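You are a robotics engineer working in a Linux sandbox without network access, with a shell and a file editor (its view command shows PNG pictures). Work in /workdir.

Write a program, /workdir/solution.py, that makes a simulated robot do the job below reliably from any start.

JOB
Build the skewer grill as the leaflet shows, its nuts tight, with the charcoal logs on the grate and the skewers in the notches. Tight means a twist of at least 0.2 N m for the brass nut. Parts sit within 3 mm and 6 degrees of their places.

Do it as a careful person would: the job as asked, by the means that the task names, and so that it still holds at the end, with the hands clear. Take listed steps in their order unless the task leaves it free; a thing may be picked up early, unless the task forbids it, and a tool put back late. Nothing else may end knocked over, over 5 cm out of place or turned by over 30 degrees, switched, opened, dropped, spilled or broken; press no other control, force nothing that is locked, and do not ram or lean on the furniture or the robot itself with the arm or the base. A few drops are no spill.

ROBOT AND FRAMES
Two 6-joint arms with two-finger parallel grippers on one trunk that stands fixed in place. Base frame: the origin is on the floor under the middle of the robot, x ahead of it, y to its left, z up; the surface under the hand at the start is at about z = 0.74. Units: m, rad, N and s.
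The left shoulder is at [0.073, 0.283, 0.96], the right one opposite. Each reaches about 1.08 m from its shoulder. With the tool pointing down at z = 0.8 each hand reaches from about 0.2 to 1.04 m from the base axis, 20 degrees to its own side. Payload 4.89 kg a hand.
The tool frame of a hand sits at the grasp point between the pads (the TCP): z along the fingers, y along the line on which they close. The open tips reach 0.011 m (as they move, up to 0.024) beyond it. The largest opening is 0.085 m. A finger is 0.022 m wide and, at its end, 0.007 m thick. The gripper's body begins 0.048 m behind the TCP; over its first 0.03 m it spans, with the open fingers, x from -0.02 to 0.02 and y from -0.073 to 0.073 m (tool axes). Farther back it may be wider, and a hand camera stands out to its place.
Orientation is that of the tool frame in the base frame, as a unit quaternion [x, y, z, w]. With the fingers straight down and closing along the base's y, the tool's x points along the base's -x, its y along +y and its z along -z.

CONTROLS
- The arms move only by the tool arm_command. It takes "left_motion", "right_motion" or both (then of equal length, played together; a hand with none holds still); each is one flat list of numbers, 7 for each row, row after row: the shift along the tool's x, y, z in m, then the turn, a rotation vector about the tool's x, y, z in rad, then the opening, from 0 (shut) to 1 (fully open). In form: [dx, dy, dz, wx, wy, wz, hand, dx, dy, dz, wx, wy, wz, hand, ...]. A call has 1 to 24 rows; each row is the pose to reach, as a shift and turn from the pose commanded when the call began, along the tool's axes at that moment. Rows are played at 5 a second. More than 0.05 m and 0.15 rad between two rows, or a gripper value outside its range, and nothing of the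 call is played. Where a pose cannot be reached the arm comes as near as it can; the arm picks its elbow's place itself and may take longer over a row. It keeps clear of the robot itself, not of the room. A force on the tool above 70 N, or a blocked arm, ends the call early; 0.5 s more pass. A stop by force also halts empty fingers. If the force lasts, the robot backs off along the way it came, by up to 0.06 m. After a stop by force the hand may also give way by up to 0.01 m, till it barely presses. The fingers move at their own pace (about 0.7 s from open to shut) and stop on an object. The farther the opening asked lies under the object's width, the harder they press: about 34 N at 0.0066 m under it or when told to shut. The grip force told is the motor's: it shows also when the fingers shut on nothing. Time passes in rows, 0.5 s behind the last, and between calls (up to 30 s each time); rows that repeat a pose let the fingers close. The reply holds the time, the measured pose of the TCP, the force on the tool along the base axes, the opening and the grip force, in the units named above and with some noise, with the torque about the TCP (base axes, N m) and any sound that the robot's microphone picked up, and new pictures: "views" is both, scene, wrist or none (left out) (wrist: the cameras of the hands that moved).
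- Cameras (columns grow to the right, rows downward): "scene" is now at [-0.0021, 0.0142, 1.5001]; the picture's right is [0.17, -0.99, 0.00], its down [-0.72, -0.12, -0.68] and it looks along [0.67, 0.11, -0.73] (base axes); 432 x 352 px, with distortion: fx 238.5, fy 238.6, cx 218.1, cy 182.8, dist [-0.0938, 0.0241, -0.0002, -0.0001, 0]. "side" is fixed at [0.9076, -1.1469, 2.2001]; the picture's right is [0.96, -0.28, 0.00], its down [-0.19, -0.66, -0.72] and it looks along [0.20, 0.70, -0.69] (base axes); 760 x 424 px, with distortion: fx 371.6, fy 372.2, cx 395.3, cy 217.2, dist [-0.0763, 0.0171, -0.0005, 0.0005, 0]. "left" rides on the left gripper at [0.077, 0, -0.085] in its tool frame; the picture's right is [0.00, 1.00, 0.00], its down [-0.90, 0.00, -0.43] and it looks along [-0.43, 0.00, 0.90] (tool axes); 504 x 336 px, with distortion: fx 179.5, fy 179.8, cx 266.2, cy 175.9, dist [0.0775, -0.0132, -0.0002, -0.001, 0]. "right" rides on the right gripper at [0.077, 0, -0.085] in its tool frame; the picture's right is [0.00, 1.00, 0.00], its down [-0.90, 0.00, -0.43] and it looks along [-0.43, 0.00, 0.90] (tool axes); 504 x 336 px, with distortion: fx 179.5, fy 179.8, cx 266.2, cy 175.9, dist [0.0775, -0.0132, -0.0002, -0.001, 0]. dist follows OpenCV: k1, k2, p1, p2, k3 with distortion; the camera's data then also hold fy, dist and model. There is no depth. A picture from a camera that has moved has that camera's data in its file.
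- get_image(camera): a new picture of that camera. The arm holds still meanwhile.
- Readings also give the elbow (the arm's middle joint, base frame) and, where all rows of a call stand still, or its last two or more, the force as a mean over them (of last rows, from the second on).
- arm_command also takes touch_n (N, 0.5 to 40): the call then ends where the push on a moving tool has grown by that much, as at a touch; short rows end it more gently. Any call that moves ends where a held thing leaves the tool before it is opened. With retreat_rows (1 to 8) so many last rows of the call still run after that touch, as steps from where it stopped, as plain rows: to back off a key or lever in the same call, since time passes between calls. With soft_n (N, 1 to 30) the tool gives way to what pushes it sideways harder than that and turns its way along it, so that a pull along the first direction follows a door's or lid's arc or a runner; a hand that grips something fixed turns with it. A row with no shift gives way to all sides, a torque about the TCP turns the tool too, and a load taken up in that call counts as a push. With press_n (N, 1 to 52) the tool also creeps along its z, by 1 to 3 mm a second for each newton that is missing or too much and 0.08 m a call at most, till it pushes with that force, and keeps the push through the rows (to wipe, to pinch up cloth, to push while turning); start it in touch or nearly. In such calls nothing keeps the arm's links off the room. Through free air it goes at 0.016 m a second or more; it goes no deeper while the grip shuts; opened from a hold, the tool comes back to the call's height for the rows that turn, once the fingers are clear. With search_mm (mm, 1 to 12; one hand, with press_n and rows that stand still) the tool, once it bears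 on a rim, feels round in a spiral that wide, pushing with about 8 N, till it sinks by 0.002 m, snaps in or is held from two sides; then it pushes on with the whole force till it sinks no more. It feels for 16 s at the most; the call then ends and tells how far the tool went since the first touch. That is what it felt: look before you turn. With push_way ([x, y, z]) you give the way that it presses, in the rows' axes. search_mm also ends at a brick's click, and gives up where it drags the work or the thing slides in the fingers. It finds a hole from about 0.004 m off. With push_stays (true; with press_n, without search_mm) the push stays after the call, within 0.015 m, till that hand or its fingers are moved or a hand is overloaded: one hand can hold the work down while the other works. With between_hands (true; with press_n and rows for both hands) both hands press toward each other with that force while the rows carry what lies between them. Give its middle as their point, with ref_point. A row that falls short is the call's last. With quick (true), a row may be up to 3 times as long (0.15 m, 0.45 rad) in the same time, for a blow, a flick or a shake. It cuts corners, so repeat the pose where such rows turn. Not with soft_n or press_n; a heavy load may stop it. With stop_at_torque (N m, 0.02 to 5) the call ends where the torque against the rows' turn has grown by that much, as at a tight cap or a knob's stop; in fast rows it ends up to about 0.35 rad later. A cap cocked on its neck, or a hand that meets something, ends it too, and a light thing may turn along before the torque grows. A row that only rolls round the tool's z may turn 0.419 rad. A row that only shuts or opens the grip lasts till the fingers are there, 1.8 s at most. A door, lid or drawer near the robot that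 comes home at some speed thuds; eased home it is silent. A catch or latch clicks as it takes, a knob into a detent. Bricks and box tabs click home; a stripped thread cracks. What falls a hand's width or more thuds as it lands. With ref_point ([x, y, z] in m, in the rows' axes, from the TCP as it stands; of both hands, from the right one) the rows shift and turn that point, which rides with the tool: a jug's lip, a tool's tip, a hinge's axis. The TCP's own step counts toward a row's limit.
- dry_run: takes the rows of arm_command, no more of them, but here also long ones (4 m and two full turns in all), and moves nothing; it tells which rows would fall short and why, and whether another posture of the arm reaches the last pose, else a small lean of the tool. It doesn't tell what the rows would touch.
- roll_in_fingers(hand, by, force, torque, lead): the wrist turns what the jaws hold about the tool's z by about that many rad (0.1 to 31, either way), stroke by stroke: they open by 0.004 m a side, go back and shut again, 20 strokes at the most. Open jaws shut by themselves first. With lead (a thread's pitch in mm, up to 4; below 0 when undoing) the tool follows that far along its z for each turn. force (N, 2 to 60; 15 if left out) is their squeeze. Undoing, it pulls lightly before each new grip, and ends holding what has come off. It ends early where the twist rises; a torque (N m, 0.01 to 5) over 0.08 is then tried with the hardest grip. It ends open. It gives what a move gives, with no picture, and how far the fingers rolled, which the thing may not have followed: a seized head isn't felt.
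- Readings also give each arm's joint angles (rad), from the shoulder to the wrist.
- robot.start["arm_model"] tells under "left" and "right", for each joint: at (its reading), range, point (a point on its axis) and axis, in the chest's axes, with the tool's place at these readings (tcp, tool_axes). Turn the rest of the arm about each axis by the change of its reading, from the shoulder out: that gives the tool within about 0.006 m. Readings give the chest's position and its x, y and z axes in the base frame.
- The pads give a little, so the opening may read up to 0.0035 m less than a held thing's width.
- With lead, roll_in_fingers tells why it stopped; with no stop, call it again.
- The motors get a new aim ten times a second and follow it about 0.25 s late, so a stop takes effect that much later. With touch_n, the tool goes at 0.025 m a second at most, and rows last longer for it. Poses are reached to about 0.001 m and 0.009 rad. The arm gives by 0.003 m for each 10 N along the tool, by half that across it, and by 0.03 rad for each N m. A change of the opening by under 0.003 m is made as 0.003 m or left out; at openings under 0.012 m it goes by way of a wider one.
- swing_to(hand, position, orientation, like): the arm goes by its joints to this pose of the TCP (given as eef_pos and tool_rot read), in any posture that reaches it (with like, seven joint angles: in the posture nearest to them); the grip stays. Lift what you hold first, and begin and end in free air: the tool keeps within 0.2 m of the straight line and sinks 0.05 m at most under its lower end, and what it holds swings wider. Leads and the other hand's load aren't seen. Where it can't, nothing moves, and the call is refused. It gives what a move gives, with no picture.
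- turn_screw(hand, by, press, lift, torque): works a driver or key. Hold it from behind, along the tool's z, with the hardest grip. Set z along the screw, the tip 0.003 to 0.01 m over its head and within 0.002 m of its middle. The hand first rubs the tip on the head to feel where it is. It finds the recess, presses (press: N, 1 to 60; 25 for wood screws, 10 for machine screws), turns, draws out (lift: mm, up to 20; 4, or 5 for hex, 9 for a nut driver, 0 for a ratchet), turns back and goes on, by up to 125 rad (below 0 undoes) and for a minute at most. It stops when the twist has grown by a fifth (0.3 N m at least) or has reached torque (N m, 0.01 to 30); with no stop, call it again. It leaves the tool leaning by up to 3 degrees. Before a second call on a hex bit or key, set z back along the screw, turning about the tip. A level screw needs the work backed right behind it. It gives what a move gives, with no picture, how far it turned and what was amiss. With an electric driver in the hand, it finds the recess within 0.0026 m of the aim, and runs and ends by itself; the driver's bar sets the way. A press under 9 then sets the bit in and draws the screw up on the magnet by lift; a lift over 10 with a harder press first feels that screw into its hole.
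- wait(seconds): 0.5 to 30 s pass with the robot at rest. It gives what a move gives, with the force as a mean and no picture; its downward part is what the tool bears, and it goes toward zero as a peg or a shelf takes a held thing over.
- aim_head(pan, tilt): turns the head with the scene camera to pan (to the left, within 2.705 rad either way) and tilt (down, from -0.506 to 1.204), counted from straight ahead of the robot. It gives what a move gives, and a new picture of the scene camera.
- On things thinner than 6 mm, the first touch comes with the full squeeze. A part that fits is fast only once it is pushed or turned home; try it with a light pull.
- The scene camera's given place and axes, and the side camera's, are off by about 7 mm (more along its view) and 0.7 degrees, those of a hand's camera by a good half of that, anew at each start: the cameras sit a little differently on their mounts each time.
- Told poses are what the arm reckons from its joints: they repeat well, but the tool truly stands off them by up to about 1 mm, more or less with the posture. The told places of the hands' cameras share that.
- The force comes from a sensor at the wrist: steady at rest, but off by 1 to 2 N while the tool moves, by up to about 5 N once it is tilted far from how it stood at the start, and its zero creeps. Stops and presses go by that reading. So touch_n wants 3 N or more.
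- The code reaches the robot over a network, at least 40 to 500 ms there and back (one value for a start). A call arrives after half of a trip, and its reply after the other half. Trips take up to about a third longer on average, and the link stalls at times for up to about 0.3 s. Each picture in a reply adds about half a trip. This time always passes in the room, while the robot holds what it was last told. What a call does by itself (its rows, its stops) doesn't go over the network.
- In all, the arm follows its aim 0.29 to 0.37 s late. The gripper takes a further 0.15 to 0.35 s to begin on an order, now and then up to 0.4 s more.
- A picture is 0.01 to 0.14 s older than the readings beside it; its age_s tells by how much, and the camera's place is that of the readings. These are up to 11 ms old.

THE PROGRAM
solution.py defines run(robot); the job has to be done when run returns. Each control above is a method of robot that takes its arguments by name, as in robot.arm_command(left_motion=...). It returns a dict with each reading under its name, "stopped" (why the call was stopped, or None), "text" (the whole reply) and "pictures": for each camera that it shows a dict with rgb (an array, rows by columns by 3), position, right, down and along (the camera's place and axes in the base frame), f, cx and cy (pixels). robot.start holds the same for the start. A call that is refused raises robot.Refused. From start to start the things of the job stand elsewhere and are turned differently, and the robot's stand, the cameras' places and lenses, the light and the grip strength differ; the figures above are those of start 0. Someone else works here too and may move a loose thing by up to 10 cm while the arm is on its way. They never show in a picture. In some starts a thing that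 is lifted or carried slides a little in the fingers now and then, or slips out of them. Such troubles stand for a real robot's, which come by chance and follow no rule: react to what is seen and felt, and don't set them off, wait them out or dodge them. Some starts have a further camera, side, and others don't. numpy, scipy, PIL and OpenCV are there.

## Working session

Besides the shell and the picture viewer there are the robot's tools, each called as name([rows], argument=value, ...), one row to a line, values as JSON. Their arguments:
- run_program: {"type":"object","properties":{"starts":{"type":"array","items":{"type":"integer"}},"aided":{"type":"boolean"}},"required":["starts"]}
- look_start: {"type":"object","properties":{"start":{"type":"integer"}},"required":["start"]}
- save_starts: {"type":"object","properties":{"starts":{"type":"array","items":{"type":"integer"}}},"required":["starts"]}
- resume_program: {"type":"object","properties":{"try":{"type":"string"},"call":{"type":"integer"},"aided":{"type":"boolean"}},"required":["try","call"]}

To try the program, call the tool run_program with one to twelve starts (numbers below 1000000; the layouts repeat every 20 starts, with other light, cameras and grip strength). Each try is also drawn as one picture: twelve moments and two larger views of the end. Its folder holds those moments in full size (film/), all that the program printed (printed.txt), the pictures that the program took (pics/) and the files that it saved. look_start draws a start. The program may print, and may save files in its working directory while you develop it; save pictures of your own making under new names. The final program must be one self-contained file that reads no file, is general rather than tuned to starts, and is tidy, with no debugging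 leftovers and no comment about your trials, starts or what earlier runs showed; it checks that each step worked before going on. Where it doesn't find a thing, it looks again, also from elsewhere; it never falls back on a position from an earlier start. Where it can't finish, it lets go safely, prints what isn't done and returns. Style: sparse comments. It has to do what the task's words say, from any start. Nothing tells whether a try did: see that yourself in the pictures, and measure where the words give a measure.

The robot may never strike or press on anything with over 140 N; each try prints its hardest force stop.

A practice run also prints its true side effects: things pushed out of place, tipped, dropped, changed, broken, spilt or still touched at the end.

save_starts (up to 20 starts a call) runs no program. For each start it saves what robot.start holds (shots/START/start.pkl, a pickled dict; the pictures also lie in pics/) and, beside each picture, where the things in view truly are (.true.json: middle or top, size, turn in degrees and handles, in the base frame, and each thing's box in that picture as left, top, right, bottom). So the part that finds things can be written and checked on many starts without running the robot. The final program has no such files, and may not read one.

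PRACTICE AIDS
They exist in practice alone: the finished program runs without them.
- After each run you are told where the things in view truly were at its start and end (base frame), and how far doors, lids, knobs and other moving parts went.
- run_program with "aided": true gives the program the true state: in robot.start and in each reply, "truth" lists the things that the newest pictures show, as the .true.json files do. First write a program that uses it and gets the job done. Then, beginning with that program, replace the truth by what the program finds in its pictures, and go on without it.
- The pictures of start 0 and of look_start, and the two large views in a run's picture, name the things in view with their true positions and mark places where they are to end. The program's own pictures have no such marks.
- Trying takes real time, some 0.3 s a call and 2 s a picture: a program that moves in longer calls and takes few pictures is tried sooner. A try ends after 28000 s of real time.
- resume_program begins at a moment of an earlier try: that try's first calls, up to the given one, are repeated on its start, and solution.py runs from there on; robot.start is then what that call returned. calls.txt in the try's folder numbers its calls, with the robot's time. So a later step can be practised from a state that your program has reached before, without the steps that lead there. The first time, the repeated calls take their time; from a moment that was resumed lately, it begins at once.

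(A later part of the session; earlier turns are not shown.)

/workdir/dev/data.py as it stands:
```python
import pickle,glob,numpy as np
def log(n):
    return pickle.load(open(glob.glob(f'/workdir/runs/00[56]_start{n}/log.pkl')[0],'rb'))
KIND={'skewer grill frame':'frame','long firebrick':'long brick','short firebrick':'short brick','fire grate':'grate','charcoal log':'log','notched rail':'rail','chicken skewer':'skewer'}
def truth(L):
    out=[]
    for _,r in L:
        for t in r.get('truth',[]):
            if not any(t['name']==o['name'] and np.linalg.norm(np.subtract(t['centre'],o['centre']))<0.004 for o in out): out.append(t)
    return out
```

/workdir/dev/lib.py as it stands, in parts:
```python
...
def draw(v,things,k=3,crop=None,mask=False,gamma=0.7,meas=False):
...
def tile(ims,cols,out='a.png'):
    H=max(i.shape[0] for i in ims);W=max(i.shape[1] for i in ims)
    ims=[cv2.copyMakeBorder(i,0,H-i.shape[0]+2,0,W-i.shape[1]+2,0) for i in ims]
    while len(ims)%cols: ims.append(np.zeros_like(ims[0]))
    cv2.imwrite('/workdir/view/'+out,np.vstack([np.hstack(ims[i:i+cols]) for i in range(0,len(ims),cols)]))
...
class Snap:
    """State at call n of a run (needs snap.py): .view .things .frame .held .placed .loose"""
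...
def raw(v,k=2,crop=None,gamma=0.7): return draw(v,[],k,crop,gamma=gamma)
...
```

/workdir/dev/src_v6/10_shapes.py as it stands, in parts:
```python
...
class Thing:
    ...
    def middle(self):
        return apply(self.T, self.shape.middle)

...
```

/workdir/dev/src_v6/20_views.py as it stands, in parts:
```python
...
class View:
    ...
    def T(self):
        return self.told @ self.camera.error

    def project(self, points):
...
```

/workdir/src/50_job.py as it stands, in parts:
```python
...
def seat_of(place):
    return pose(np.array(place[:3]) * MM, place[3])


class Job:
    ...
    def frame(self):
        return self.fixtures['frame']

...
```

run_program(starts=[216,217,218,219,220,221,227,229,230,235])

```text
start 216: the program ran to its end; ended at 1626 s after 411 calls; force stops 0; side effects: none; picture: runs/026_start216/film.png
truly, at the start (base frame, m): skewer grill frame middle [0.81, 0.09, 0.793], turned -90.0 degrees; long firebrick middle [0.667, 0.552, 0.77], turned 91.0 degrees; long firebrick middle [0.665, 0.383, 0.77], turned 77.0 degrees; long firebrick middle [0.942, 0.16, 0.77], turned 80.0 degrees; long firebrick middle [0.762, 0.392, 0.77], turned 173.0 degrees; short firebrick middle [0.582, 0.417, 0.77], turned -134.0 degrees; short firebrick middle [0.925, 0.357, 0.77], turned 163.0 degrees; fire grate middle [0.73, -0.12, 0.749], turned 0.0 degrees; charcoal log middle [0.741, 0.488, 0.754], turned 86.0 degrees; charcoal log middle [0.802, 0.492, 0.754], turned -34.0 degrees; charcoal log middle [0.886, 0.508, 0.754], turned -63.0 degrees; notched rail middle [0.583, 0.098, 0.751], turned -94.0 degrees; notched rail middle [0.639, 0.09, 0.751], turned -90.0 degrees; chicken skewer middle [0.823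, -0.207, 0.759], turned -96.0 degrees; chicken skewer middle [0.817, -0.258, 0.759], turned -95.0 degrees; chicken skewer middle [0.812, -0.309, 0.759], turned -98.0 degrees
truly, at the end (base frame, m): skewer grill frame middle [0.81, 0.09, 0.793], turned -90.0 degrees; long firebrick middle [0.752, 0.153, 0.799], turned 90.0 degrees; long firebrick middle [0.868, 0.153, 0.799], turned 90.0 degrees; long firebrick middle [0.867, 0.026, 0.799], turned 90.0 degrees; long firebrick middle [0.752, 0.027, 0.799], turned 90.0 degrees; short firebrick middle [0.809, -0.045, 0.799], turned -180.0 degrees; short firebrick middle [0.81, 0.225, 0.799], turned -180.0 degrees; fire grate middle [0.809, 0.09, 0.778], turned 90.0 degrees; charcoal log middle [0.809, 0.019, 0.801], turned 90.0 degrees; charcoal log middle [0.809, 0.16, 0.801], turned -90.0 degrees; charcoal log middle [0.81, 0.09, 0.801], turned -91.0 degrees; notched rail middle [0.752, 0.09, 0.84], turned -90.0 degrees; notched rail middle [0.867, 0.09, 0.84], turned -90.0 degrees; chicken skewer middle [0.81, 0.066, 0.842], turned -90.0 degrees; chicken skewer middle [0.81, 0.159, 0.842], turned -90.0 degrees; chicken skewer middle [0.811, 0.021, 0.842], turned -90.0 degrees
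The grill is built.

start 217: the program ran to its end; ended at 1731 s after 351 calls; force stops 0; side effects: none; picture: runs/026_start217/film.png
truly, at the start (base frame, m): skewer grill frame middle [0.66, -0.06, 0.793], turned -90.0 degrees; long firebrick middle [0.54, 0.399, 0.77], turned -13.0 degrees; long firebrick middle [0.523, 0.167, 0.77], turned -91.0 degrees; long firebrick middle [0.476, 0.183, 0.77], turned 103.0 degrees; long firebrick middle [0.637, 0.193, 0.77], turned 108.0 degrees; short firebrick middle [0.528, 0.307, 0.77], turned -78.0 degrees; short firebrick middle [0.43, 0.342, 0.77], turned 90.0 degrees; fire grate middle [0.599, -0.28, 0.749], turned 1.0 degrees; charcoal log middle [0.596, 0.308, 0.754], turned 91.0 degrees; charcoal log middle [0.571, 0.194, 0.754], turned -33.0 degrees; charcoal log middle [0.669, 0.337, 0.754], turned -46.0 degrees; notched rail middle [0.428, -0.104, 0.751], turned -90.0 degrees; notched rail middle [0.471, -0.05, 0.751], turned -89.0 degrees; chicken skewer middle [0.597, -0.383, 0.759], turned -99.0 degrees; chicken skewer middle [0.589, -0.433, 0.759], turned -97.0 degrees; chicken skewer middle [0.581, -0.484, 0.759], turned -100.0 degrees
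truly, at the end (base frame, m): skewer grill frame middle [0.66, -0.06, 0.793], turned -90.0 degrees; long firebrick middle [0.601, -0.123, 0.799], turned -90.0 degrees; long firebrick middle [0.718, -0.124, 0.799], turned -90.0 degrees; long firebrick middle [0.717, 0.004, 0.799], turned 90.0 degrees; long firebrick middle [0.602, 0.003, 0.799], turned 90.0 degrees; short firebrick middle [0.66, 0.074, 0.799], turned 180.0 degrees; short firebrick middle [0.659, -0.194, 0.799], turned 0.0 degrees; fire grate middle [0.659, -0.06, 0.778], turned 90.0 degrees; charcoal log middle [0.659, 0.011, 0.801], turned -92.0 degrees; charcoal log middle [0.659, -0.13, 0.801], turned 94.0 degrees; charcoal log middle [0.66, -0.06, 0.801], turned -99.0 degrees; notched rail middle [0.601, -0.06, 0.84], turned -90.0 degrees; notched rail middle [0.718, -0.059, 0.84], turned -90.0 degrees; chicken skewer middle [0.66, 0.01, 0.842], turned -90.0 degrees; chicken skewer middle [0.66, -0.13, 0.842], turned -90.0 degrees; chicken skewer middle [0.66, -0.083, 0.842], turned -90.0 degrees
The grill is built.

start 218: the program ran to its end; ended at 1509 s after 303 calls; force stops 0; side effects: none; picture: runs/026_start218/film.png
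truly, at the start (base frame, m): skewer grill frame middle [0.692, 0.031, 0.793], turned -95.0 degrees; long firebrick middle [0.456, 0.387, 0.77], turned -90.0 degrees; long firebrick middle [0.529, 0.272, 0.77], turned 105.0 degrees; long firebrick middle [0.642, 0.301, 0.77], turned -98.0 degrees; long firebrick middle [0.732, 0.327, 0.77], turned 25.0 degrees; short firebrick middle [0.705, 0.571, 0.77], turned 30.0 degrees; short firebrick middle [0.517, 0.422, 0.77], turned 99.0 degrees; fire grate middle [0.625, -0.181, 0.749], turned -5.0 degrees; charcoal log middle [0.627, 0.433, 0.754], turned 114.0 degrees; charcoal log middle [0.692, 0.409, 0.754], turned -42.0 degrees; charcoal log middle [0.848, 0.445, 0.754], turned -55.0 degrees; notched rail middle [0.478, 0.023, 0.751], turned -83.0 degrees; notched rail middle [0.562, 0.029, 0.751], turned -94.0 degrees; chicken skewer middle [0.782, -0.324, 0.759], turned -125.0 degrees; chicken skewer middle [0.752, -0.366, 0.759], turned -124.0 degrees; chicken skewer middle [0.723, -0.407, 0.759], turned -127.0 degrees
truly, at the end (base frame, m): skewer grill frame middle [0.692, 0.031, 0.793], turned -95.0 degrees; long firebrick middle [0.756, 0.089, 0.799], turned -95.0 degrees; long firebrick middle [0.745, -0.038, 0.799], turned 85.0 degrees; long firebrick middle [0.64, 0.099, 0.799], turned -95.0 degrees; long firebrick middle [0.628, -0.027, 0.799], turned -95.0 degrees; short firebrick middle [0.704, 0.166, 0.799], turned -5.0 degrees; short firebrick middle [0.679, -0.104, 0.799], turned -5.0 degrees; fire grate middle [0.692, 0.031, 0.778], turned 85.0 degrees; charcoal log middle [0.686, -0.039, 0.801], turned 86.0 degrees; charcoal log middle [0.692, 0.031, 0.801], turned 140.0 degrees; charcoal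 log middle [0.699, 0.101, 0.801], turned -96.0 degrees; notched rail middle [0.634, 0.035, 0.84], turned -95.0 degrees; notched rail middle [0.751, 0.025, 0.84], turned -95.0 degrees; chicken skewer middle [0.782, -0.324, 0.759], turned -125.0 degrees; chicken skewer middle [0.752, -0.366, 0.759], turned -124.0 degrees; chicken skewer middle [0.723, -0.407, 0.759], turned -127.0 degrees
Stopped: a log cannot be found.
Not in place: 1 x log, 4 x skewer.

start 219: the program ran to its end; ended at 1681 s after 392 calls; force stops 0; side effects: none; picture: runs/026_start219/film.png
truly, at the start (base frame, m): skewer grill frame middle [0.603, 0.032, 0.793], turned -88.0 degrees; long firebrick middle [0.589, 0.316, 0.77], turned 45.0 degrees; long firebrick middle [0.411, 0.226, 0.77], turned -11.0 degrees; long firebrick middle [0.832, 0.324, 0.77], turned 72.0 degrees; long firebrick middle [0.743, 0.221, 0.77], turned -81.0 degrees; short firebrick middle [0.506, 0.527, 0.77], turned -173.0 degrees; short firebrick middle [0.446, 0.405, 0.77], turned 130.0 degrees; fire grate middle [0.512, -0.179, 0.749], turned 7.0 degrees; charcoal log middle [0.529, 0.432, 0.754], turned 93.0 degrees; charcoal log middle [0.694, 0.332, 0.754], turned -38.0 degrees; charcoal log middle [0.646, 0.445, 0.754], turned -30.0 degrees; notched rail middle [0.365, -0.067, 0.751], turned 91.0 degrees; notched rail middle [0.44, 0.041, 0.751], turned -93.0 degrees; chicken skewer middle [0.582, -0.298, 0.759], turned -106.0 degrees; chicken skewer middle [0.568, -0.347, 0.759], turned -104.0 degrees; chicken skewer middle [0.553, -0.396, 0.759], turned -108.0 degrees
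truly, at the end (base frame, m): skewer grill frame middle [0.602, 0.032, 0.793], turned -88.0 degrees; long firebrick middle [0.658, 0.098, 0.799], turned 92.0 degrees; long firebrick middle [0.547, -0.033, 0.799], turned -87.0 degrees; long firebrick middle [0.662, -0.029, 0.799], turned 92.0 degrees; long firebrick middle [0.542, 0.093, 0.799], turned -88.0 degrees; short firebrick middle [0.597, 0.167, 0.799], turned -178.0 degrees; short firebrick middle [0.607, -0.103, 0.799], turned 3.0 degrees; fire grate middle [0.603, 0.032, 0.778], turned 92.0 degrees; charcoal log middle [0.6, 0.103, 0.801], turned -87.0 degrees; charcoal log middle [0.605, -0.038, 0.801], turned 92.0 degrees; charcoal log middle [0.603, 0.033, 0.801], turned -87.0 degrees; notched rail middle [0.544, 0.03, 0.84], turned 92.0 degrees; notched rail middle [0.661, 0.034, 0.84], turned -88.0 degrees; chicken skewer middle [0.602, 0.055, 0.842], turned -88.0 degrees; chicken skewer middle [0.605, -0.037, 0.842], turned -88.0 degrees; chicken skewer middle [0.6, 0.101, 0.842], turned -87.0 degrees
The grill is built.

start 220: the program ran to its end; ended at 1637 s after 345 calls; force stops 0; side effects: none; picture: runs/026_start220/film.png
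truly, at the start (base frame, m): skewer grill frame middle [0.811, 0.079, 0.793], turned 90.0 degrees; long firebrick middle [0.542, 0.346, 0.77], turned 80.0 degrees; long firebrick middle [0.602, 0.462, 0.77], turned 91.0 degrees; long firebrick middle [0.664, 0.363, 0.77], turned 67.0 degrees; long firebrick middle [0.828, 0.353, 0.77], turned -136.0 degrees; short firebrick middle [0.543, 0.581, 0.77], turned 92.0 degrees; short firebrick middle [0.786, 0.584, 0.77], turned 78.0 degrees; fire grate middle [0.689, -0.155, 0.749], turned -3.0 degrees; charcoal log middle [0.696, 0.473, 0.754], turned 90.0 degrees; charcoal log middle [0.753, 0.471, 0.754], turned -32.0 degrees; charcoal log middle [0.934, 0.337, 0.754], turned -35.0 degrees; notched rail middle [0.516, 0.091, 0.751], turned -88.0 degrees; notched rail middle [0.565, 0.084, 0.751], turned -89.0 degrees; chicken skewer middle [0.734, -0.244, 0.759], turned -93.0 degrees; chicken skewer middle [0.731, -0.295, 0.759], turned -92.0 degrees; chicken skewer middle [0.728, -0.346, 0.759], turned -95.0 degrees
truly, at the end (base frame, m): skewer grill frame middle [0.811, 0.079, 0.793], turned 90.0 degrees; long firebrick middle [0.868, 0.141, 0.799], turned 90.0 degrees; long firebrick middle [0.753, 0.142, 0.799], turned 90.0 degrees; long firebrick middle [0.752, 0.016, 0.799], turned 90.0 degrees; long firebrick middle [0.869, 0.016, 0.799], turned -90.0 degrees; short firebrick middle [0.81, -0.057, 0.799], turned 0.0 degrees; short firebrick middle [0.811, 0.214, 0.799], turned -1.0 degrees; fire grate middle [0.81, 0.079, 0.778], turned -90.0 degrees; charcoal log middle [0.811, 0.15, 0.801], turned -94.0 degrees; charcoal log middle [0.811, 0.078, 0.801], turned 103.0 degrees; charcoal log middle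 [0.81, 0.008, 0.801], turned 94.0 degrees; notched rail middle [0.869, 0.079, 0.84], turned -90.0 degrees; notched rail middle [0.752, 0.079, 0.84], turned -90.0 degrees; chicken skewer middle [0.811, 0.056, 0.842], turned -90.0 degrees; chicken skewer middle [0.811, 0.009, 0.842], turned -90.0 degrees; chicken skewer middle [0.811, 0.147, 0.842], turned -90.0 degrees
The grill is built.

start 221: the program ran to its end; ended at 2017 s after 418 calls; force stops 0; side effects: none; picture: runs/026_start221/film.png
truly, at the start (base frame, m): skewer grill frame middle [0.81, 0.14, 0.793], turned -90.0 degrees; long firebrick middle [0.593, 0.46, 0.77], turned 90.0 degrees; long firebrick middle [0.854, 0.374, 0.77], turned -5.0 degrees; long firebrick middle [0.962, 0.372, 0.77], turned -76.0 degrees; long firebrick middle [0.693, 0.282, 0.77], turned 76.0 degrees; short firebrick middle [0.733, 0.615, 0.77], turned 36.0 degrees; short firebrick middle [0.701, 0.399, 0.77], turned -21.0 degrees; fire grate middle [0.742, -0.074, 0.749], turned 0.0 degrees; charcoal log middle [0.707, 0.517, 0.754], turned 97.0 degrees; charcoal log middle [0.784, 0.486, 0.754], turned -47.0 degrees; charcoal log middle [0.972, 0.499, 0.754], turned -54.0 degrees; notched rail middle [0.586, 0.157, 0.751], turned -96.0 degrees; notched rail middle [0.639, 0.14, 0.751], turned -90.0 degrees; chicken skewer middle [0.862, -0.18, 0.759], turned -103.0 degrees; chicken skewer middle [0.851, -0.23, 0.759], turned -101.0 degrees; chicken skewer middle [0.839, -0.28, 0.759], turned -105.0 degrees
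truly, at the end (base frame, m): skewer grill frame middle [0.779, 0.141, 0.793], turned -89.0 degrees; long firebrick middle [0.836, 0.205, 0.799], turned 91.0 degrees; long firebrick middle [0.839, 0.078, 0.799], turned -89.0 degrees; long firebrick middle [0.72, 0.203, 0.799], turned -89.0 degrees; long firebrick middle [0.723, 0.077, 0.799], turned 92.0 degrees; short firebrick middle [0.782, 0.005, 0.799], turned 1.0 degrees; short firebrick middle [0.776, 0.275, 0.799], turned 1.0 degrees; fire grate middle [0.779, 0.14, 0.778], turned -89.0 degrees; charcoal log middle [0.778, 0.211, 0.801], turned -89.0 degrees; charcoal log middle [0.781, 0.07, 0.801], turned 91.0 degrees; charcoal log middle [0.78, 0.14, 0.801], turned -66.0 degrees; notched rail middle [0.837, 0.141, 0.84], turned -89.0 degrees; notched rail middle [0.721, 0.139, 0.84], turned -89.0 degrees; chicken skewer middle [0.779, 0.163, 0.842], turned -89.0 degrees; chicken skewer middle [0.78, 0.118, 0.842], turned -89.0 degrees; chicken skewer middle [0.778, 0.209, 0.842], turned -89.0 degrees
The grill is built.

start 227: the program ran to its end; ended at 1599 s after 342 calls; force stops 0; side effects: none; picture: runs/026_start227/film.png
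truly, at the start (base frame, m): skewer grill frame middle [0.663, 0.044, 0.793], turned -91.0 degrees; long firebrick middle [0.476, 0.474, 0.77], turned 137.0 degrees; long firebrick middle [0.516, 0.32, 0.77], turned -109.0 degrees; long firebrick middle [0.41, 0.276, 0.77], turned -100.0 degrees; long firebrick middle [0.686, 0.525, 0.77], turned -16.0 degrees; short firebrick middle [0.743, 0.32, 0.77], turned -98.0 degrees; short firebrick middle [0.629, 0.29, 0.77], turned -109.0 degrees; fire grate middle [0.686, -0.164, 0.749], turned -5.0 degrees; charcoal log middle [0.567, 0.451, 0.754], turned 87.0 degrees; charcoal log middle [0.63, 0.393, 0.754], turned -61.0 degrees; charcoal log middle [0.838, 0.29, 0.754], turned -41.0 degrees; notched rail middle [0.427, 0.044, 0.751], turned -93.0 degrees; notched rail middle [0.474, 0.087, 0.751], turned -90.0 degrees; chicken skewer middle [0.569, -0.283, 0.759], turned -84.0 degrees; chicken skewer middle [0.574, -0.334, 0.759], turned -82.0 degrees; chicken skewer middle [0.579, -0.384, 0.759], turned -86.0 degrees
truly, at the end (base frame, m): skewer grill frame middle [0.663, 0.044, 0.793], turned -91.0 degrees; long firebrick middle [0.72, -0.02, 0.799], turned 89.0 degrees; long firebrick middle [0.605, 0.108, 0.799], turned -91.0 degrees; long firebrick middle [0.722, 0.106, 0.799], turned -91.0 degrees; long firebrick middle [0.604, -0.019, 0.799], turned -91.0 degrees; short firebrick middle [0.664, 0.18, 0.799], turned 179.0 degrees; short firebrick middle [0.661, -0.092, 0.799], turned 179.0 degrees; fire grate middle [0.663, 0.044, 0.778], turned 90.0 degrees; charcoal log middle [0.663, 0.115, 0.801], turned -84.0 degrees; charcoal log middle [0.662, 0.044, 0.801], turned 32.0 degrees; charcoal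 log middle [0.662, -0.027, 0.801], turned 84.0 degrees; notched rail middle [0.605, 0.044, 0.84], turned -91.0 degrees; notched rail middle [0.721, 0.042, 0.84], turned -91.0 degrees; chicken skewer middle [0.663, 0.066, 0.842], turned -91.0 degrees; chicken skewer middle [0.663, 0.02, 0.842], turned -91.0 degrees; chicken skewer middle [0.662, -0.026, 0.842], turned -91.0 degrees
The grill is built.

start 229: the program ran to its end; ended at 1677 s after 383 calls; force stops 0; side effects: none; picture: runs/026_start229/film.png
truly, at the start (base frame, m): skewer grill frame middle [0.819, 0.077, 0.793], turned 95.0 degrees; long firebrick middle [0.564, 0.362, 0.77], turned 94.0 degrees; long firebrick middle [0.623, 0.484, 0.77], turned -89.0 degrees; long firebrick middle [0.87, 0.346, 0.77], turned -76.0 degrees; long firebrick middle [0.771, 0.348, 0.77], turned -78.0 degrees; short firebrick middle [0.508, 0.348, 0.77], turned 76.0 degrees; short firebrick middle [0.686, 0.579, 0.77], turned 76.0 degrees; fire grate middle [0.691, -0.135, 0.749], turned -2.0 degrees; charcoal log middle [0.671, 0.474, 0.754], turned 81.0 degrees; charcoal log middle [0.625, 0.369, 0.754], turned -11.0 degrees; charcoal log middle [0.899, 0.476, 0.754], turned -46.0 degrees; notched rail middle [0.532, 0.114, 0.751], turned -84.0 degrees; notched rail middle [0.599, 0.085, 0.751], turned -92.0 degrees; chicken skewer middle [0.77, -0.248, 0.759], turned -82.0 degrees; chicken skewer middle [0.777, -0.298, 0.759], turned -80.0 degrees; chicken skewer middle [0.785, -0.349, 0.759], turned -83.0 degrees
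truly, at the end (base frame, m): skewer grill frame middle [0.796, 0.075, 0.793], turned 96.0 degrees; long firebrick middle [0.861, 0.017, 0.799], turned 95.0 degrees; long firebrick middle [0.848, 0.145, 0.799], turned -85.0 degrees; long firebrick middle [0.745, 0.007, 0.799], turned -84.0 degrees; long firebrick middle [0.732, 0.133, 0.799], turned -84.0 degrees; short firebrick middle [0.809, -0.059, 0.799], turned 5.0 degrees; short firebrick middle [0.783, 0.21, 0.799], turned 6.0 degrees; fire grate middle [0.797, 0.075, 0.778], turned -84.0 degrees; charcoal log middle [0.804, 0.005, 0.801], turned 91.0 degrees; charcoal log middle [0.789, 0.146, 0.801], turned -82.0 degrees; charcoal log middle [0.796, 0.076, 0.801], turned -77.0 degrees; notched rail middle [0.739, 0.07, 0.84], turned -84.0 degrees; notched rail middle [0.854, 0.08, 0.84], turned -85.0 degrees; chicken skewer middle [0.803, 0.005, 0.842], turned -85.0 degrees; chicken skewer middle [0.79, 0.144, 0.842], turned -84.0 degrees; chicken skewer middle [0.794, 0.097, 0.842], turned -84.0 degrees
The grill is built.

start 230: the program ran to its end; ended at 1633 s after 343 calls; force stops 0; side effects: none; picture: runs/026_start230/film.png
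truly, at the start (base frame, m): skewer grill frame middle [0.71, -0.06, 0.793], turned -90.0 degrees; long firebrick middle [0.52, 0.207, 0.77], turned -34.0 degrees; long firebrick middle [0.498, 0.371, 0.77], turned -90.0 degrees; long firebrick middle [0.693, 0.184, 0.77], turned -104.0 degrees; long firebrick middle [0.861, 0.279, 0.77], turned 150.0 degrees; short firebrick middle [0.638, 0.468, 0.77], turned -41.0 degrees; short firebrick middle [0.746, 0.396, 0.77], turned 15.0 degrees; fire grate middle [0.583, -0.26, 0.749], turned -4.0 degrees; charcoal log middle [0.567, 0.32, 0.754], turned 92.0 degrees; charcoal log middle [0.621, 0.346, 0.754], turned -43.0 degrees; charcoal log middle [0.689, 0.329, 0.754], turned -56.0 degrees; notched rail middle [0.48, -0.014, 0.751], turned -89.0 degrees; notched rail middle [0.539, -0.06, 0.751], turned -90.0 degrees; chicken skewer middle [0.751, -0.355, 0.759], turned -97.0 degrees; chicken skewer middle [0.745, -0.406, 0.759], turned -95.0 degrees; chicken skewer middle [0.739, -0.456, 0.759], turned -98.0 degrees
truly, at the end (base frame, m): skewer grill frame middle [0.709, -0.06, 0.793], turned -90.0 degrees; long firebrick middle [0.768, -0.123, 0.799], turned -90.0 degrees; long firebrick middle [0.768, 0.003, 0.799], turned -90.0 degrees; long firebrick middle [0.652, 0.003, 0.799], turned -89.0 degrees; long firebrick middle [0.652, -0.123, 0.799], turned 90.0 degrees; short firebrick middle [0.71, -0.195, 0.799], turned -180.0 degrees; short firebrick middle [0.709, 0.075, 0.799], turned 0.0 degrees; fire grate middle [0.71, -0.061, 0.778], turned 90.0 degrees; charcoal log middle [0.709, -0.13, 0.801], turned 87.0 degrees; charcoal log middle [0.709, -0.061, 0.801], turned 2.0 degrees; charcoal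 log middle [0.71, 0.011, 0.801], turned -89.0 degrees; notched rail middle [0.652, -0.061, 0.84], turned -90.0 degrees; notched rail middle [0.768, -0.061, 0.84], turned -90.0 degrees; chicken skewer middle [0.71, -0.037, 0.842], turned -90.0 degrees; chicken skewer middle [0.709, 0.009, 0.842], turned -90.0 degrees; chicken skewer middle [0.71, -0.129, 0.842], turned -90.0 degrees
The grill is built.

start 235: the program ran to its end; ended at 1795 s after 374 calls; force stops 0; side effects: none; picture: runs/026_start235/film.png
truly, at the start (base frame, m): skewer grill frame middle [0.619, 0.15, 0.793], turned -92.0 degrees; long firebrick middle [0.403, 0.415, 0.77], turned -78.0 degrees; long firebrick middle [0.622, 0.645, 0.77], turned 112.0 degrees; long firebrick middle [0.493, 0.399, 0.77], turned 34.0 degrees; long firebrick middle [0.72, 0.395, 0.77], turned 149.0 degrees; short firebrick middle [0.46, 0.545, 0.77], turned -173.0 degrees; short firebrick middle [0.346, 0.37, 0.77], turned 92.0 degrees; fire grate middle [0.647, -0.069, 0.749], turned 1.0 degrees; charcoal log middle [0.539, 0.528, 0.754], turned 92.0 degrees; charcoal log middle [0.604, 0.472, 0.754], turned -48.0 degrees; charcoal log middle [0.728, 0.488, 0.754], turned -78.0 degrees; notched rail middle [0.363, 0.156, 0.751], turned -91.0 degrees; notched rail middle [0.429, 0.151, 0.751], turned -90.0 degrees; chicken skewer middle [0.501, -0.162, 0.759], turned -99.0 degrees; chicken skewer middle [0.493, -0.212, 0.759], turned -97.0 degrees; chicken skewer middle [0.485, -0.262, 0.759], turned -101.0 degrees
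truly, at the end (base frame, m): skewer grill frame middle [0.618, 0.15, 0.793], turned -92.0 degrees; long firebrick middle [0.561, 0.215, 0.799], turned -92.0 degrees; long firebrick middle [0.679, 0.212, 0.799], turned 88.0 degrees; long firebrick middle [0.675, 0.084, 0.799], turned -92.0 degrees; long firebrick middle [0.559, 0.088, 0.799], turned 89.0 degrees; short firebrick middle [0.623, 0.286, 0.799], turned 178.0 degrees; short firebrick middle [0.614, 0.015, 0.799], turned -2.0 degrees; fire grate middle [0.619, 0.149, 0.778], turned 88.0 degrees; charcoal log middle [0.621, 0.22, 0.801], turned -86.0 degrees; charcoal log middle [0.618, 0.15, 0.801], turned -67.0 degrees; charcoal log middle [0.616, 0.079, 0.801], turned 81.0 degrees; notched rail middle [0.56, 0.151, 0.84], turned -92.0 degrees; notched rail middle [0.677, 0.148, 0.84], turned -92.0 degrees; chicken skewer middle [0.621, 0.219, 0.842], turned -92.0 degrees; chicken skewer middle [0.619, 0.172, 0.842], turned -91.0 degrees; chicken skewer middle [0.617, 0.08, 0.842], turned -91.0 degrees
The grill is built.
```

```bash
cd /workdir && for s in 216 217 218 219 220 221 227 229 230 235; do echo "== $s"; grep "TROUBLE\|UNPLACED\|shift\|REFUSED\|slide" runs/026_start$s/notes.txt | cut -c1-200; done; grep "log" runs/026_start218/notes.txt | cut -c1-160 | tail -60
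```

```text
== 216
121 TROUBLE the long brick has slipped out of the fingers [666.9 552.2 829.5]
234 TROUBLE the rail does not go into its place [750.6 89.4 869.1]
== 217
69 shift log [571.3 195.2 754.0] up [0.0 0.0 100.0] to [750.0 260.0 739.9] [0.0 0.0 100.0] 0.446 0.984 left w 60 85.2 tool [-20.4 -4.2 -97.8]
== 218
253 shift nut [818.4 114.5 747.1] up [0.0 -0.0 100.0] to [540.0 20.0 740.0] [0.0 0.0 100.0] 0.979 0.144 left w 25 45 tool [-19.4 -7.6 -97.8]
286 UNPLACED log (-70.5, 0, 47.0, 0)
== 219
96 TROUBLE the long brick has slipped out of the fingers [681.4 182.8 934.5]
102 UNPLACED log (70.5, 0, 47.0, 0)
156 UNPLACED log (70.5, 0, 47.0, 0)
175 UNPLACED log (70.5, 0, 47.0, 0)
242 UNPLACED log (70.5, 0, 47.0, 0)
303 TROUBLE the nut has slipped out of the fingers [620.7 211.3 902.8]
309 UNPLACED log (70.5, 0, 47.0, 0)
== 220
179 TROUBLE the rail is not where it was [516.6 91.1 801.1]
== 221
25 shift long brick [693.0 282.1 770.0] up [-0.0 -0.0 100.0] to [630.0 -250.0 740.0] [0.0 0.0 100.0] 2.95 0.812 right w 18 30 tool [6.4 25.1 -96.6]
38 shift nut [704.8 -2.1 747.1] up [0.0 -0.0 100.0] to [630.0 -400.0 740.0] [0.0 0.0 100.0] 3.8 1.22 right w 25 45 tool [0.0 0.0 -100.0]
45 TROUBLE the nut does not sit in the fingers as it should [704.1 -2.0 797.4]
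72 TROUBLE the grate does not sit in the fingers as it should [778.8 175.2 887.0]
324 shift nut [815.5 324.9 747.1] up [0.0 0.0 100.0] to [630.0 -40.0 740.0] [0.0 0.0 100.0] 0.704 0.268 left w 25 55 tool [-2.3 -20.7 -97.8]
== 227
165 TROUBLE the short brick has slipped out of the fingers [679.4 206.1 934.0]
== 229
100 UNPLACED log (-70.5, 0, 47.0, 0)
== 230
47 TROUBLE the log is not where it was [689.0 328.1 806.8]
== 235
194 TROUBLE the rail is not where it was [429.5 151.4 801.4]
217 UNPLACED log (-70.5, 0, 47.0, 0)
10     confirmed [('log', 848, 445, 754, 0.91), ('log', 693, 408, 754, 0.97), ('log', 627, 432, 754, 0.93)]
41 choose log [848.3 444.9] (70.5, 0) 0.474 left lean 0 gcost 0 open 62 roll 0
57 choose log [627.1 432.1] (-70.5, 0) 0.239 left lean 0 gcost 0.096 open 62 roll 0
70 choose log [691.9 408.9] (0, 0) 0.17 left lean 0 gcost 0 open 62 roll 0
88   sits log (70.5, 0) [0.3 -0.3 0.1 0.1 -0.2 0.6] 0.903
88   sits log (-70.5, 0) [0.7 -0.3 0.1 0.1 0.1 0.8] 0.897
88   sits log (0, 0) [0.5 -0.2 0.1 0.2 -0.0 2.9] 0.907
145   sits log (70.5, 0) [0.6 -0.3 0.1 0.1 -0.1 1.9] 0.901
145   sits log (-70.5, 0) [0.7 -0.3 0.1 0.0 0.0 -0.6] 0.916
145   sits log (0, 0) [0.8 -0.2 0.2 0.1 -0.2 3.6] 0.933
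175   sits log (70.5, 0) [0.3 -0.4 0.1 0.2 -0.2 -0.0] 0.91
175   sits log (-70.5, 0) [0.6 -0.3 0.1 0.0 0.3 -0.4] 0.924
175   sits log (0, 0) [0.5 -0.3 0.2 0.1 -0.1 4.0] 0.929
204   sits log (70.5, 0) [0.2 -0.1 0.1 0.0 -0.2 -0.0] 0.918
204   sits log (-70.5, 0) [0.8 0.1 0.1 -0.3 0.2 1.2] 0.905
204   sits log (0, 0) [0.6 0.1 0.1 0.1 0.0 5.3] 0.929
286   sits log (70.5, 0) [-0.3 -0.2 0.2 0.0 -0.2 1.6] 0.896
286   sits log (-70.5, 0) [2.9 0.0 0.1 0.1 -0.1 -2.4] 0.858
286 UNPLACED log (-70.5, 0, 47.0, 0)
286   sits log (0, 0) [-0.1 0.1 0.1 0.1 0.3 -0.3] 0.87
286     hunt log [686.1 -35.6 800.9] up [0.0 0.0 100.0] yaw 84.7 1.04 0.866 0.0356
286     hunt log [686.1 -35.6 800.9] up [0.0 0.0 100.0] yaw 84.7 1.03 0.864 0.0356
286     hunt log [686.1 -35.6 800.9] up [0.0 0.0 100.0] yaw 84.7 1.03 0.864 0.0356
289     hunt log [686.4 -36.1 800.9] up [0.0 -0.0 100.0] yaw 84.7 1.04 0.878 0.0286
289     hunt log [686.4 -36.1 800.9] up [0.0 -0.0 100.0] yaw 84.8 1.04 0.874 0.0297
289     hunt log [686.2 -37.7 800.9] up [-0.0 0.0 100.0] yaw 84.7 1.02 0.869 0.0137
289   sits log (70.5, 0) [-0.0 -0.3 0.1 -0.0 -0.3 -0.1] 0.897
289   sits log (0, 0) [-0.4 0.1 0.1 0.0 0.2 0.5] 0.882
292     hunt log [686.1 -36.4 800.9] up [-0.0 0.0 100.0] yaw -95.1 1.05 0.878 0.0306
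292     hunt log [686.1 -36.4 800.9] up [-0.0 0.0 100.0] yaw -95.1 1.05 0.876 0.0306
292     hunt log [686.1 -36.4 800.9] up [-0.0 0.0 100.0] yaw -95.1 1.05 0.876 0.0306
292   sits log (70.5, 0) [0.1 -0.3 0.0 0.0 -0.4 4.2] 0.879
292   sits log (0, 0) [-0.4 0.1 0.0 0.2 0.1 3.9] 0.887
303     hunt log [682.0 -50.4 817.0] up [100.0 0.0 0.0] yaw 91 0.731 0.706 -0.114
303     hunt log [683.8 -37.1 799.0] up [100.0 -0.0 0.0] yaw 171 0.542 0.705 0.0747
303     hunt log [686.1 -43.6 812.9] up [100.0 0.0 0.0] yaw 25.4 0.534 0.704 -0.0254
```

View /workdir/runs/026_start230/film.png

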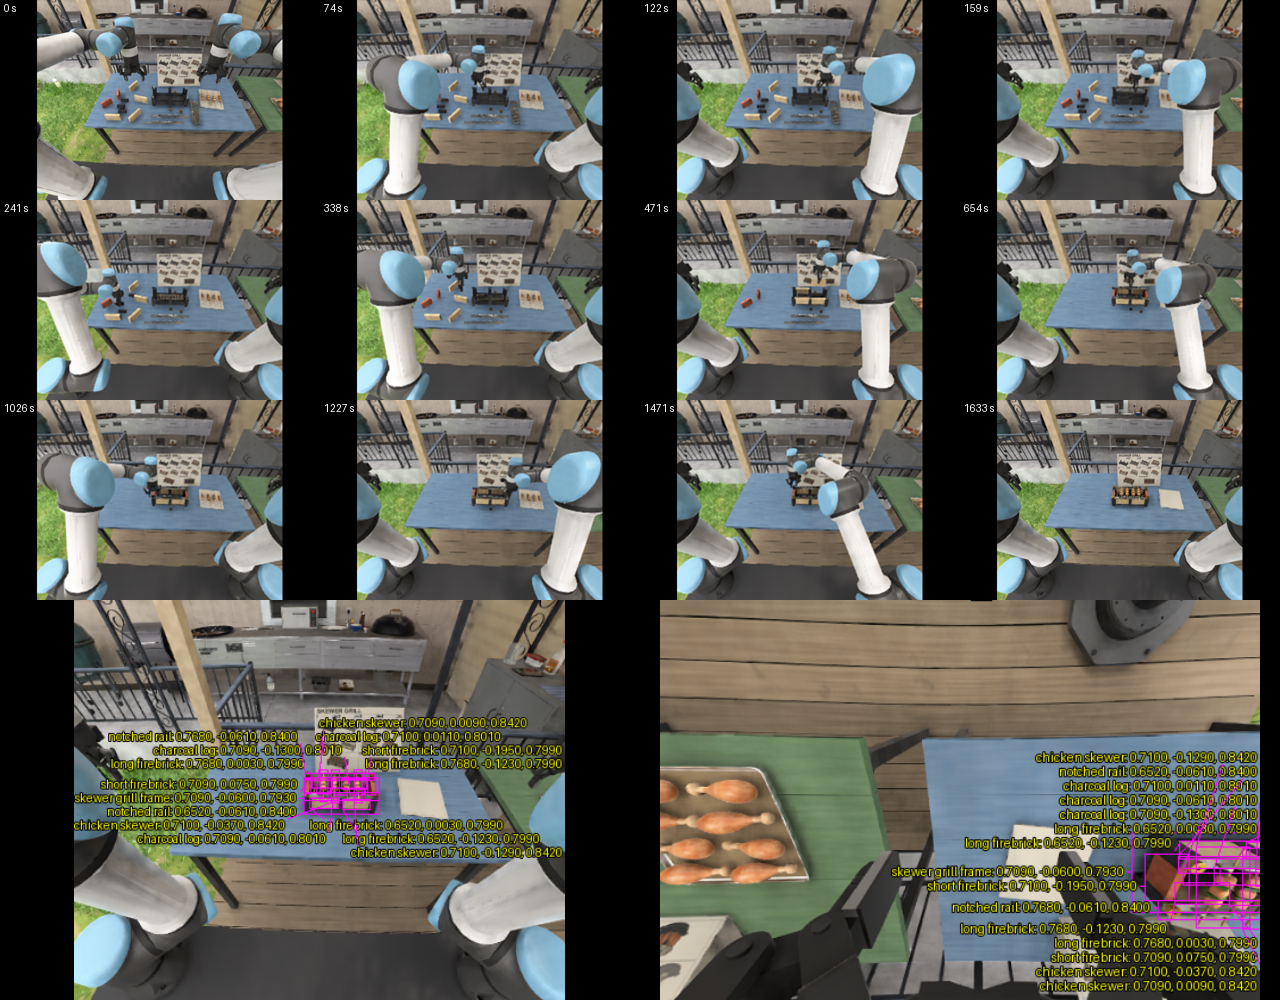

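```bash
cd /workdir/dev && export OMP_NUM_THREADS=1 OPENBLAS_NUM_THREADS=1 && grep -h "sits log" ../runs/026_start219/notes.txt ../runs/026_start229/notes.txt ../runs/026_start235/notes.txt | awk '{v=$6; gsub(/\[/,"",v); if (v>1.5||v<-1.5) print}'; grep "sits log" ../runs/026_start230/notes.txt | tail -3; cat > z9.py <<'E'
from lib import *
ims=[]
for run,ns in (('026_start218',(284,285,286)),('026_start230',(int(sys.argv[1]),))):
  for n in ns:
    s=Snap(run,n); v=s.view; logs=[t for t in s.things if t.kind=='log']
    for (k,pl),t in s.placed.items():
        if k=='log': t.T=s.frame.T@seat_of(pl)
    c=v.project(s.frame.middle[None])[0]; crop=(max(0,c[0]-95),max(0,c[1]-75),c[0]+95,c[1]+75)
    ims+=[raw(v,4,crop,0.5),draw(v,s.things,4,crop,gamma=0.5)] if run[-3:]=='218' and n!=286 else [raw(v,4,crop,0.5)]
tile(ims,2)
E
python3 z9.py $(grep "sits log" ../runs/026_start230/notes.txt | tail -1 | cut -d' ' -f1)
```

```text
88   sits log (-70.5, 0) [-1.0 0.1 -0.0 0.1 -0.1 -6.4] 0.795
156   sits log (70.5, 0) [3.5 1.1 0.0 0.1 0.1 8.4] 0.819
175   sits log (70.5, 0) [3.6 0.7 0.0 0.1 0.1 5.7] 0.838
209   sits log (70.5, 0) [-0.5 0.7 0.1 0.1 0.4 5.9] 0.878
242   sits log (-70.5, 0) [-1.2 0.1 -0.1 0.0 -0.1 -3.2] 0.83
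242   sits log (70.5, 0) [3.3 0.8 -0.1 0.2 -0.1 7.3] 0.821
309   sits log (70.5, 0) [3.5 0.8 -0.0 0.2 -0.0 4.9] 0.821
329   sits log (-70.5, 0) [-1.4 -0.0 -0.1 0.0 -0.1 0.8] 0.84
329   sits log (70.5, 0) [-0.5 0.6 -0.1 0.1 0.3 6.9] 0.876
119   sits log (-70.5, 0) [-0.4 0.5 0.1 0.0 -0.1 5.3] 0.901
178   sits log (-70.5, 0) [-0.3 0.6 0.1 -0.0 -0.1 6.4] 0.905
211   sits log (-70.5, 0) [-0.2 0.6 0.1 0.1 -0.0 4.8] 0.907
243   sits log (-70.5, 0) [-0.4 0.5 0.1 0.1 -0.1 3.1] 0.912
317   sits log (-70.5, 0) [-0.5 0.6 0.2 0.2 -0.3 5.3] 0.901
84   sits log (-70.5, 0) [-0.2 0.1 0.1 0.3 0.2 -11.4] 0.912
84   sits log (70.5, 0) [-0.6 -0.3 -0.0 0.3 -0.1 -3.8] 0.925
144   sits log (-70.5, 0) [-0.0 0.1 0.0 -0.0 -0.0 -6.1] 0.907
144   sits log (70.5, 0) [-0.8 -0.4 0.1 0.1 -0.2 -1.0] 0.925
178   sits log (0, 0) [-0.7 -0.1 0.0 0.1 0.2 0.9] 0.913
178   sits log (-70.5, 0) [2.1 0.0 0.0 0.1 -0.1 -7.8] 0.853
217   sits log (0, 0) [-0.3 0.1 -0.1 0.2 -0.1 5.0] 0.882
217   sits log (-70.5, 0) [2.5 0.2 -0.1 0.0 -0.1 -3.5] 0.858
217   sits log (70.5, 0) [-0.3 -0.0 -0.0 0.2 -0.3 6.2] 0.851
232   sits log (0, 0) [-0.2 0.0 0.1 0.1 -0.0 3.1] 0.895
232   sits log (70.5, 0) [-0.4 -0.1 0.1 0.2 -0.4 2.6] 0.851
232   sits log (-70.5, 0) [2.0 0.3 0.1 0.0 -0.1 0.1] 0.883
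314   sits log (70.5, 0) [-0.7 -0.1 -0.1 -0.0 -0.3 -1.1] 0.936
288   sits log (0, 0) [-0.8 0.2 0.1 -0.0 0.1 0.5] 0.899
288   sits log (70.5, 0) [-0.8 0.3 0.1 0.1 0.2 7.6] 0.871
288   sits log (-70.5, 0) [0.5 0.3 0.0 -0.0 0.3 0.5] 0.937
```

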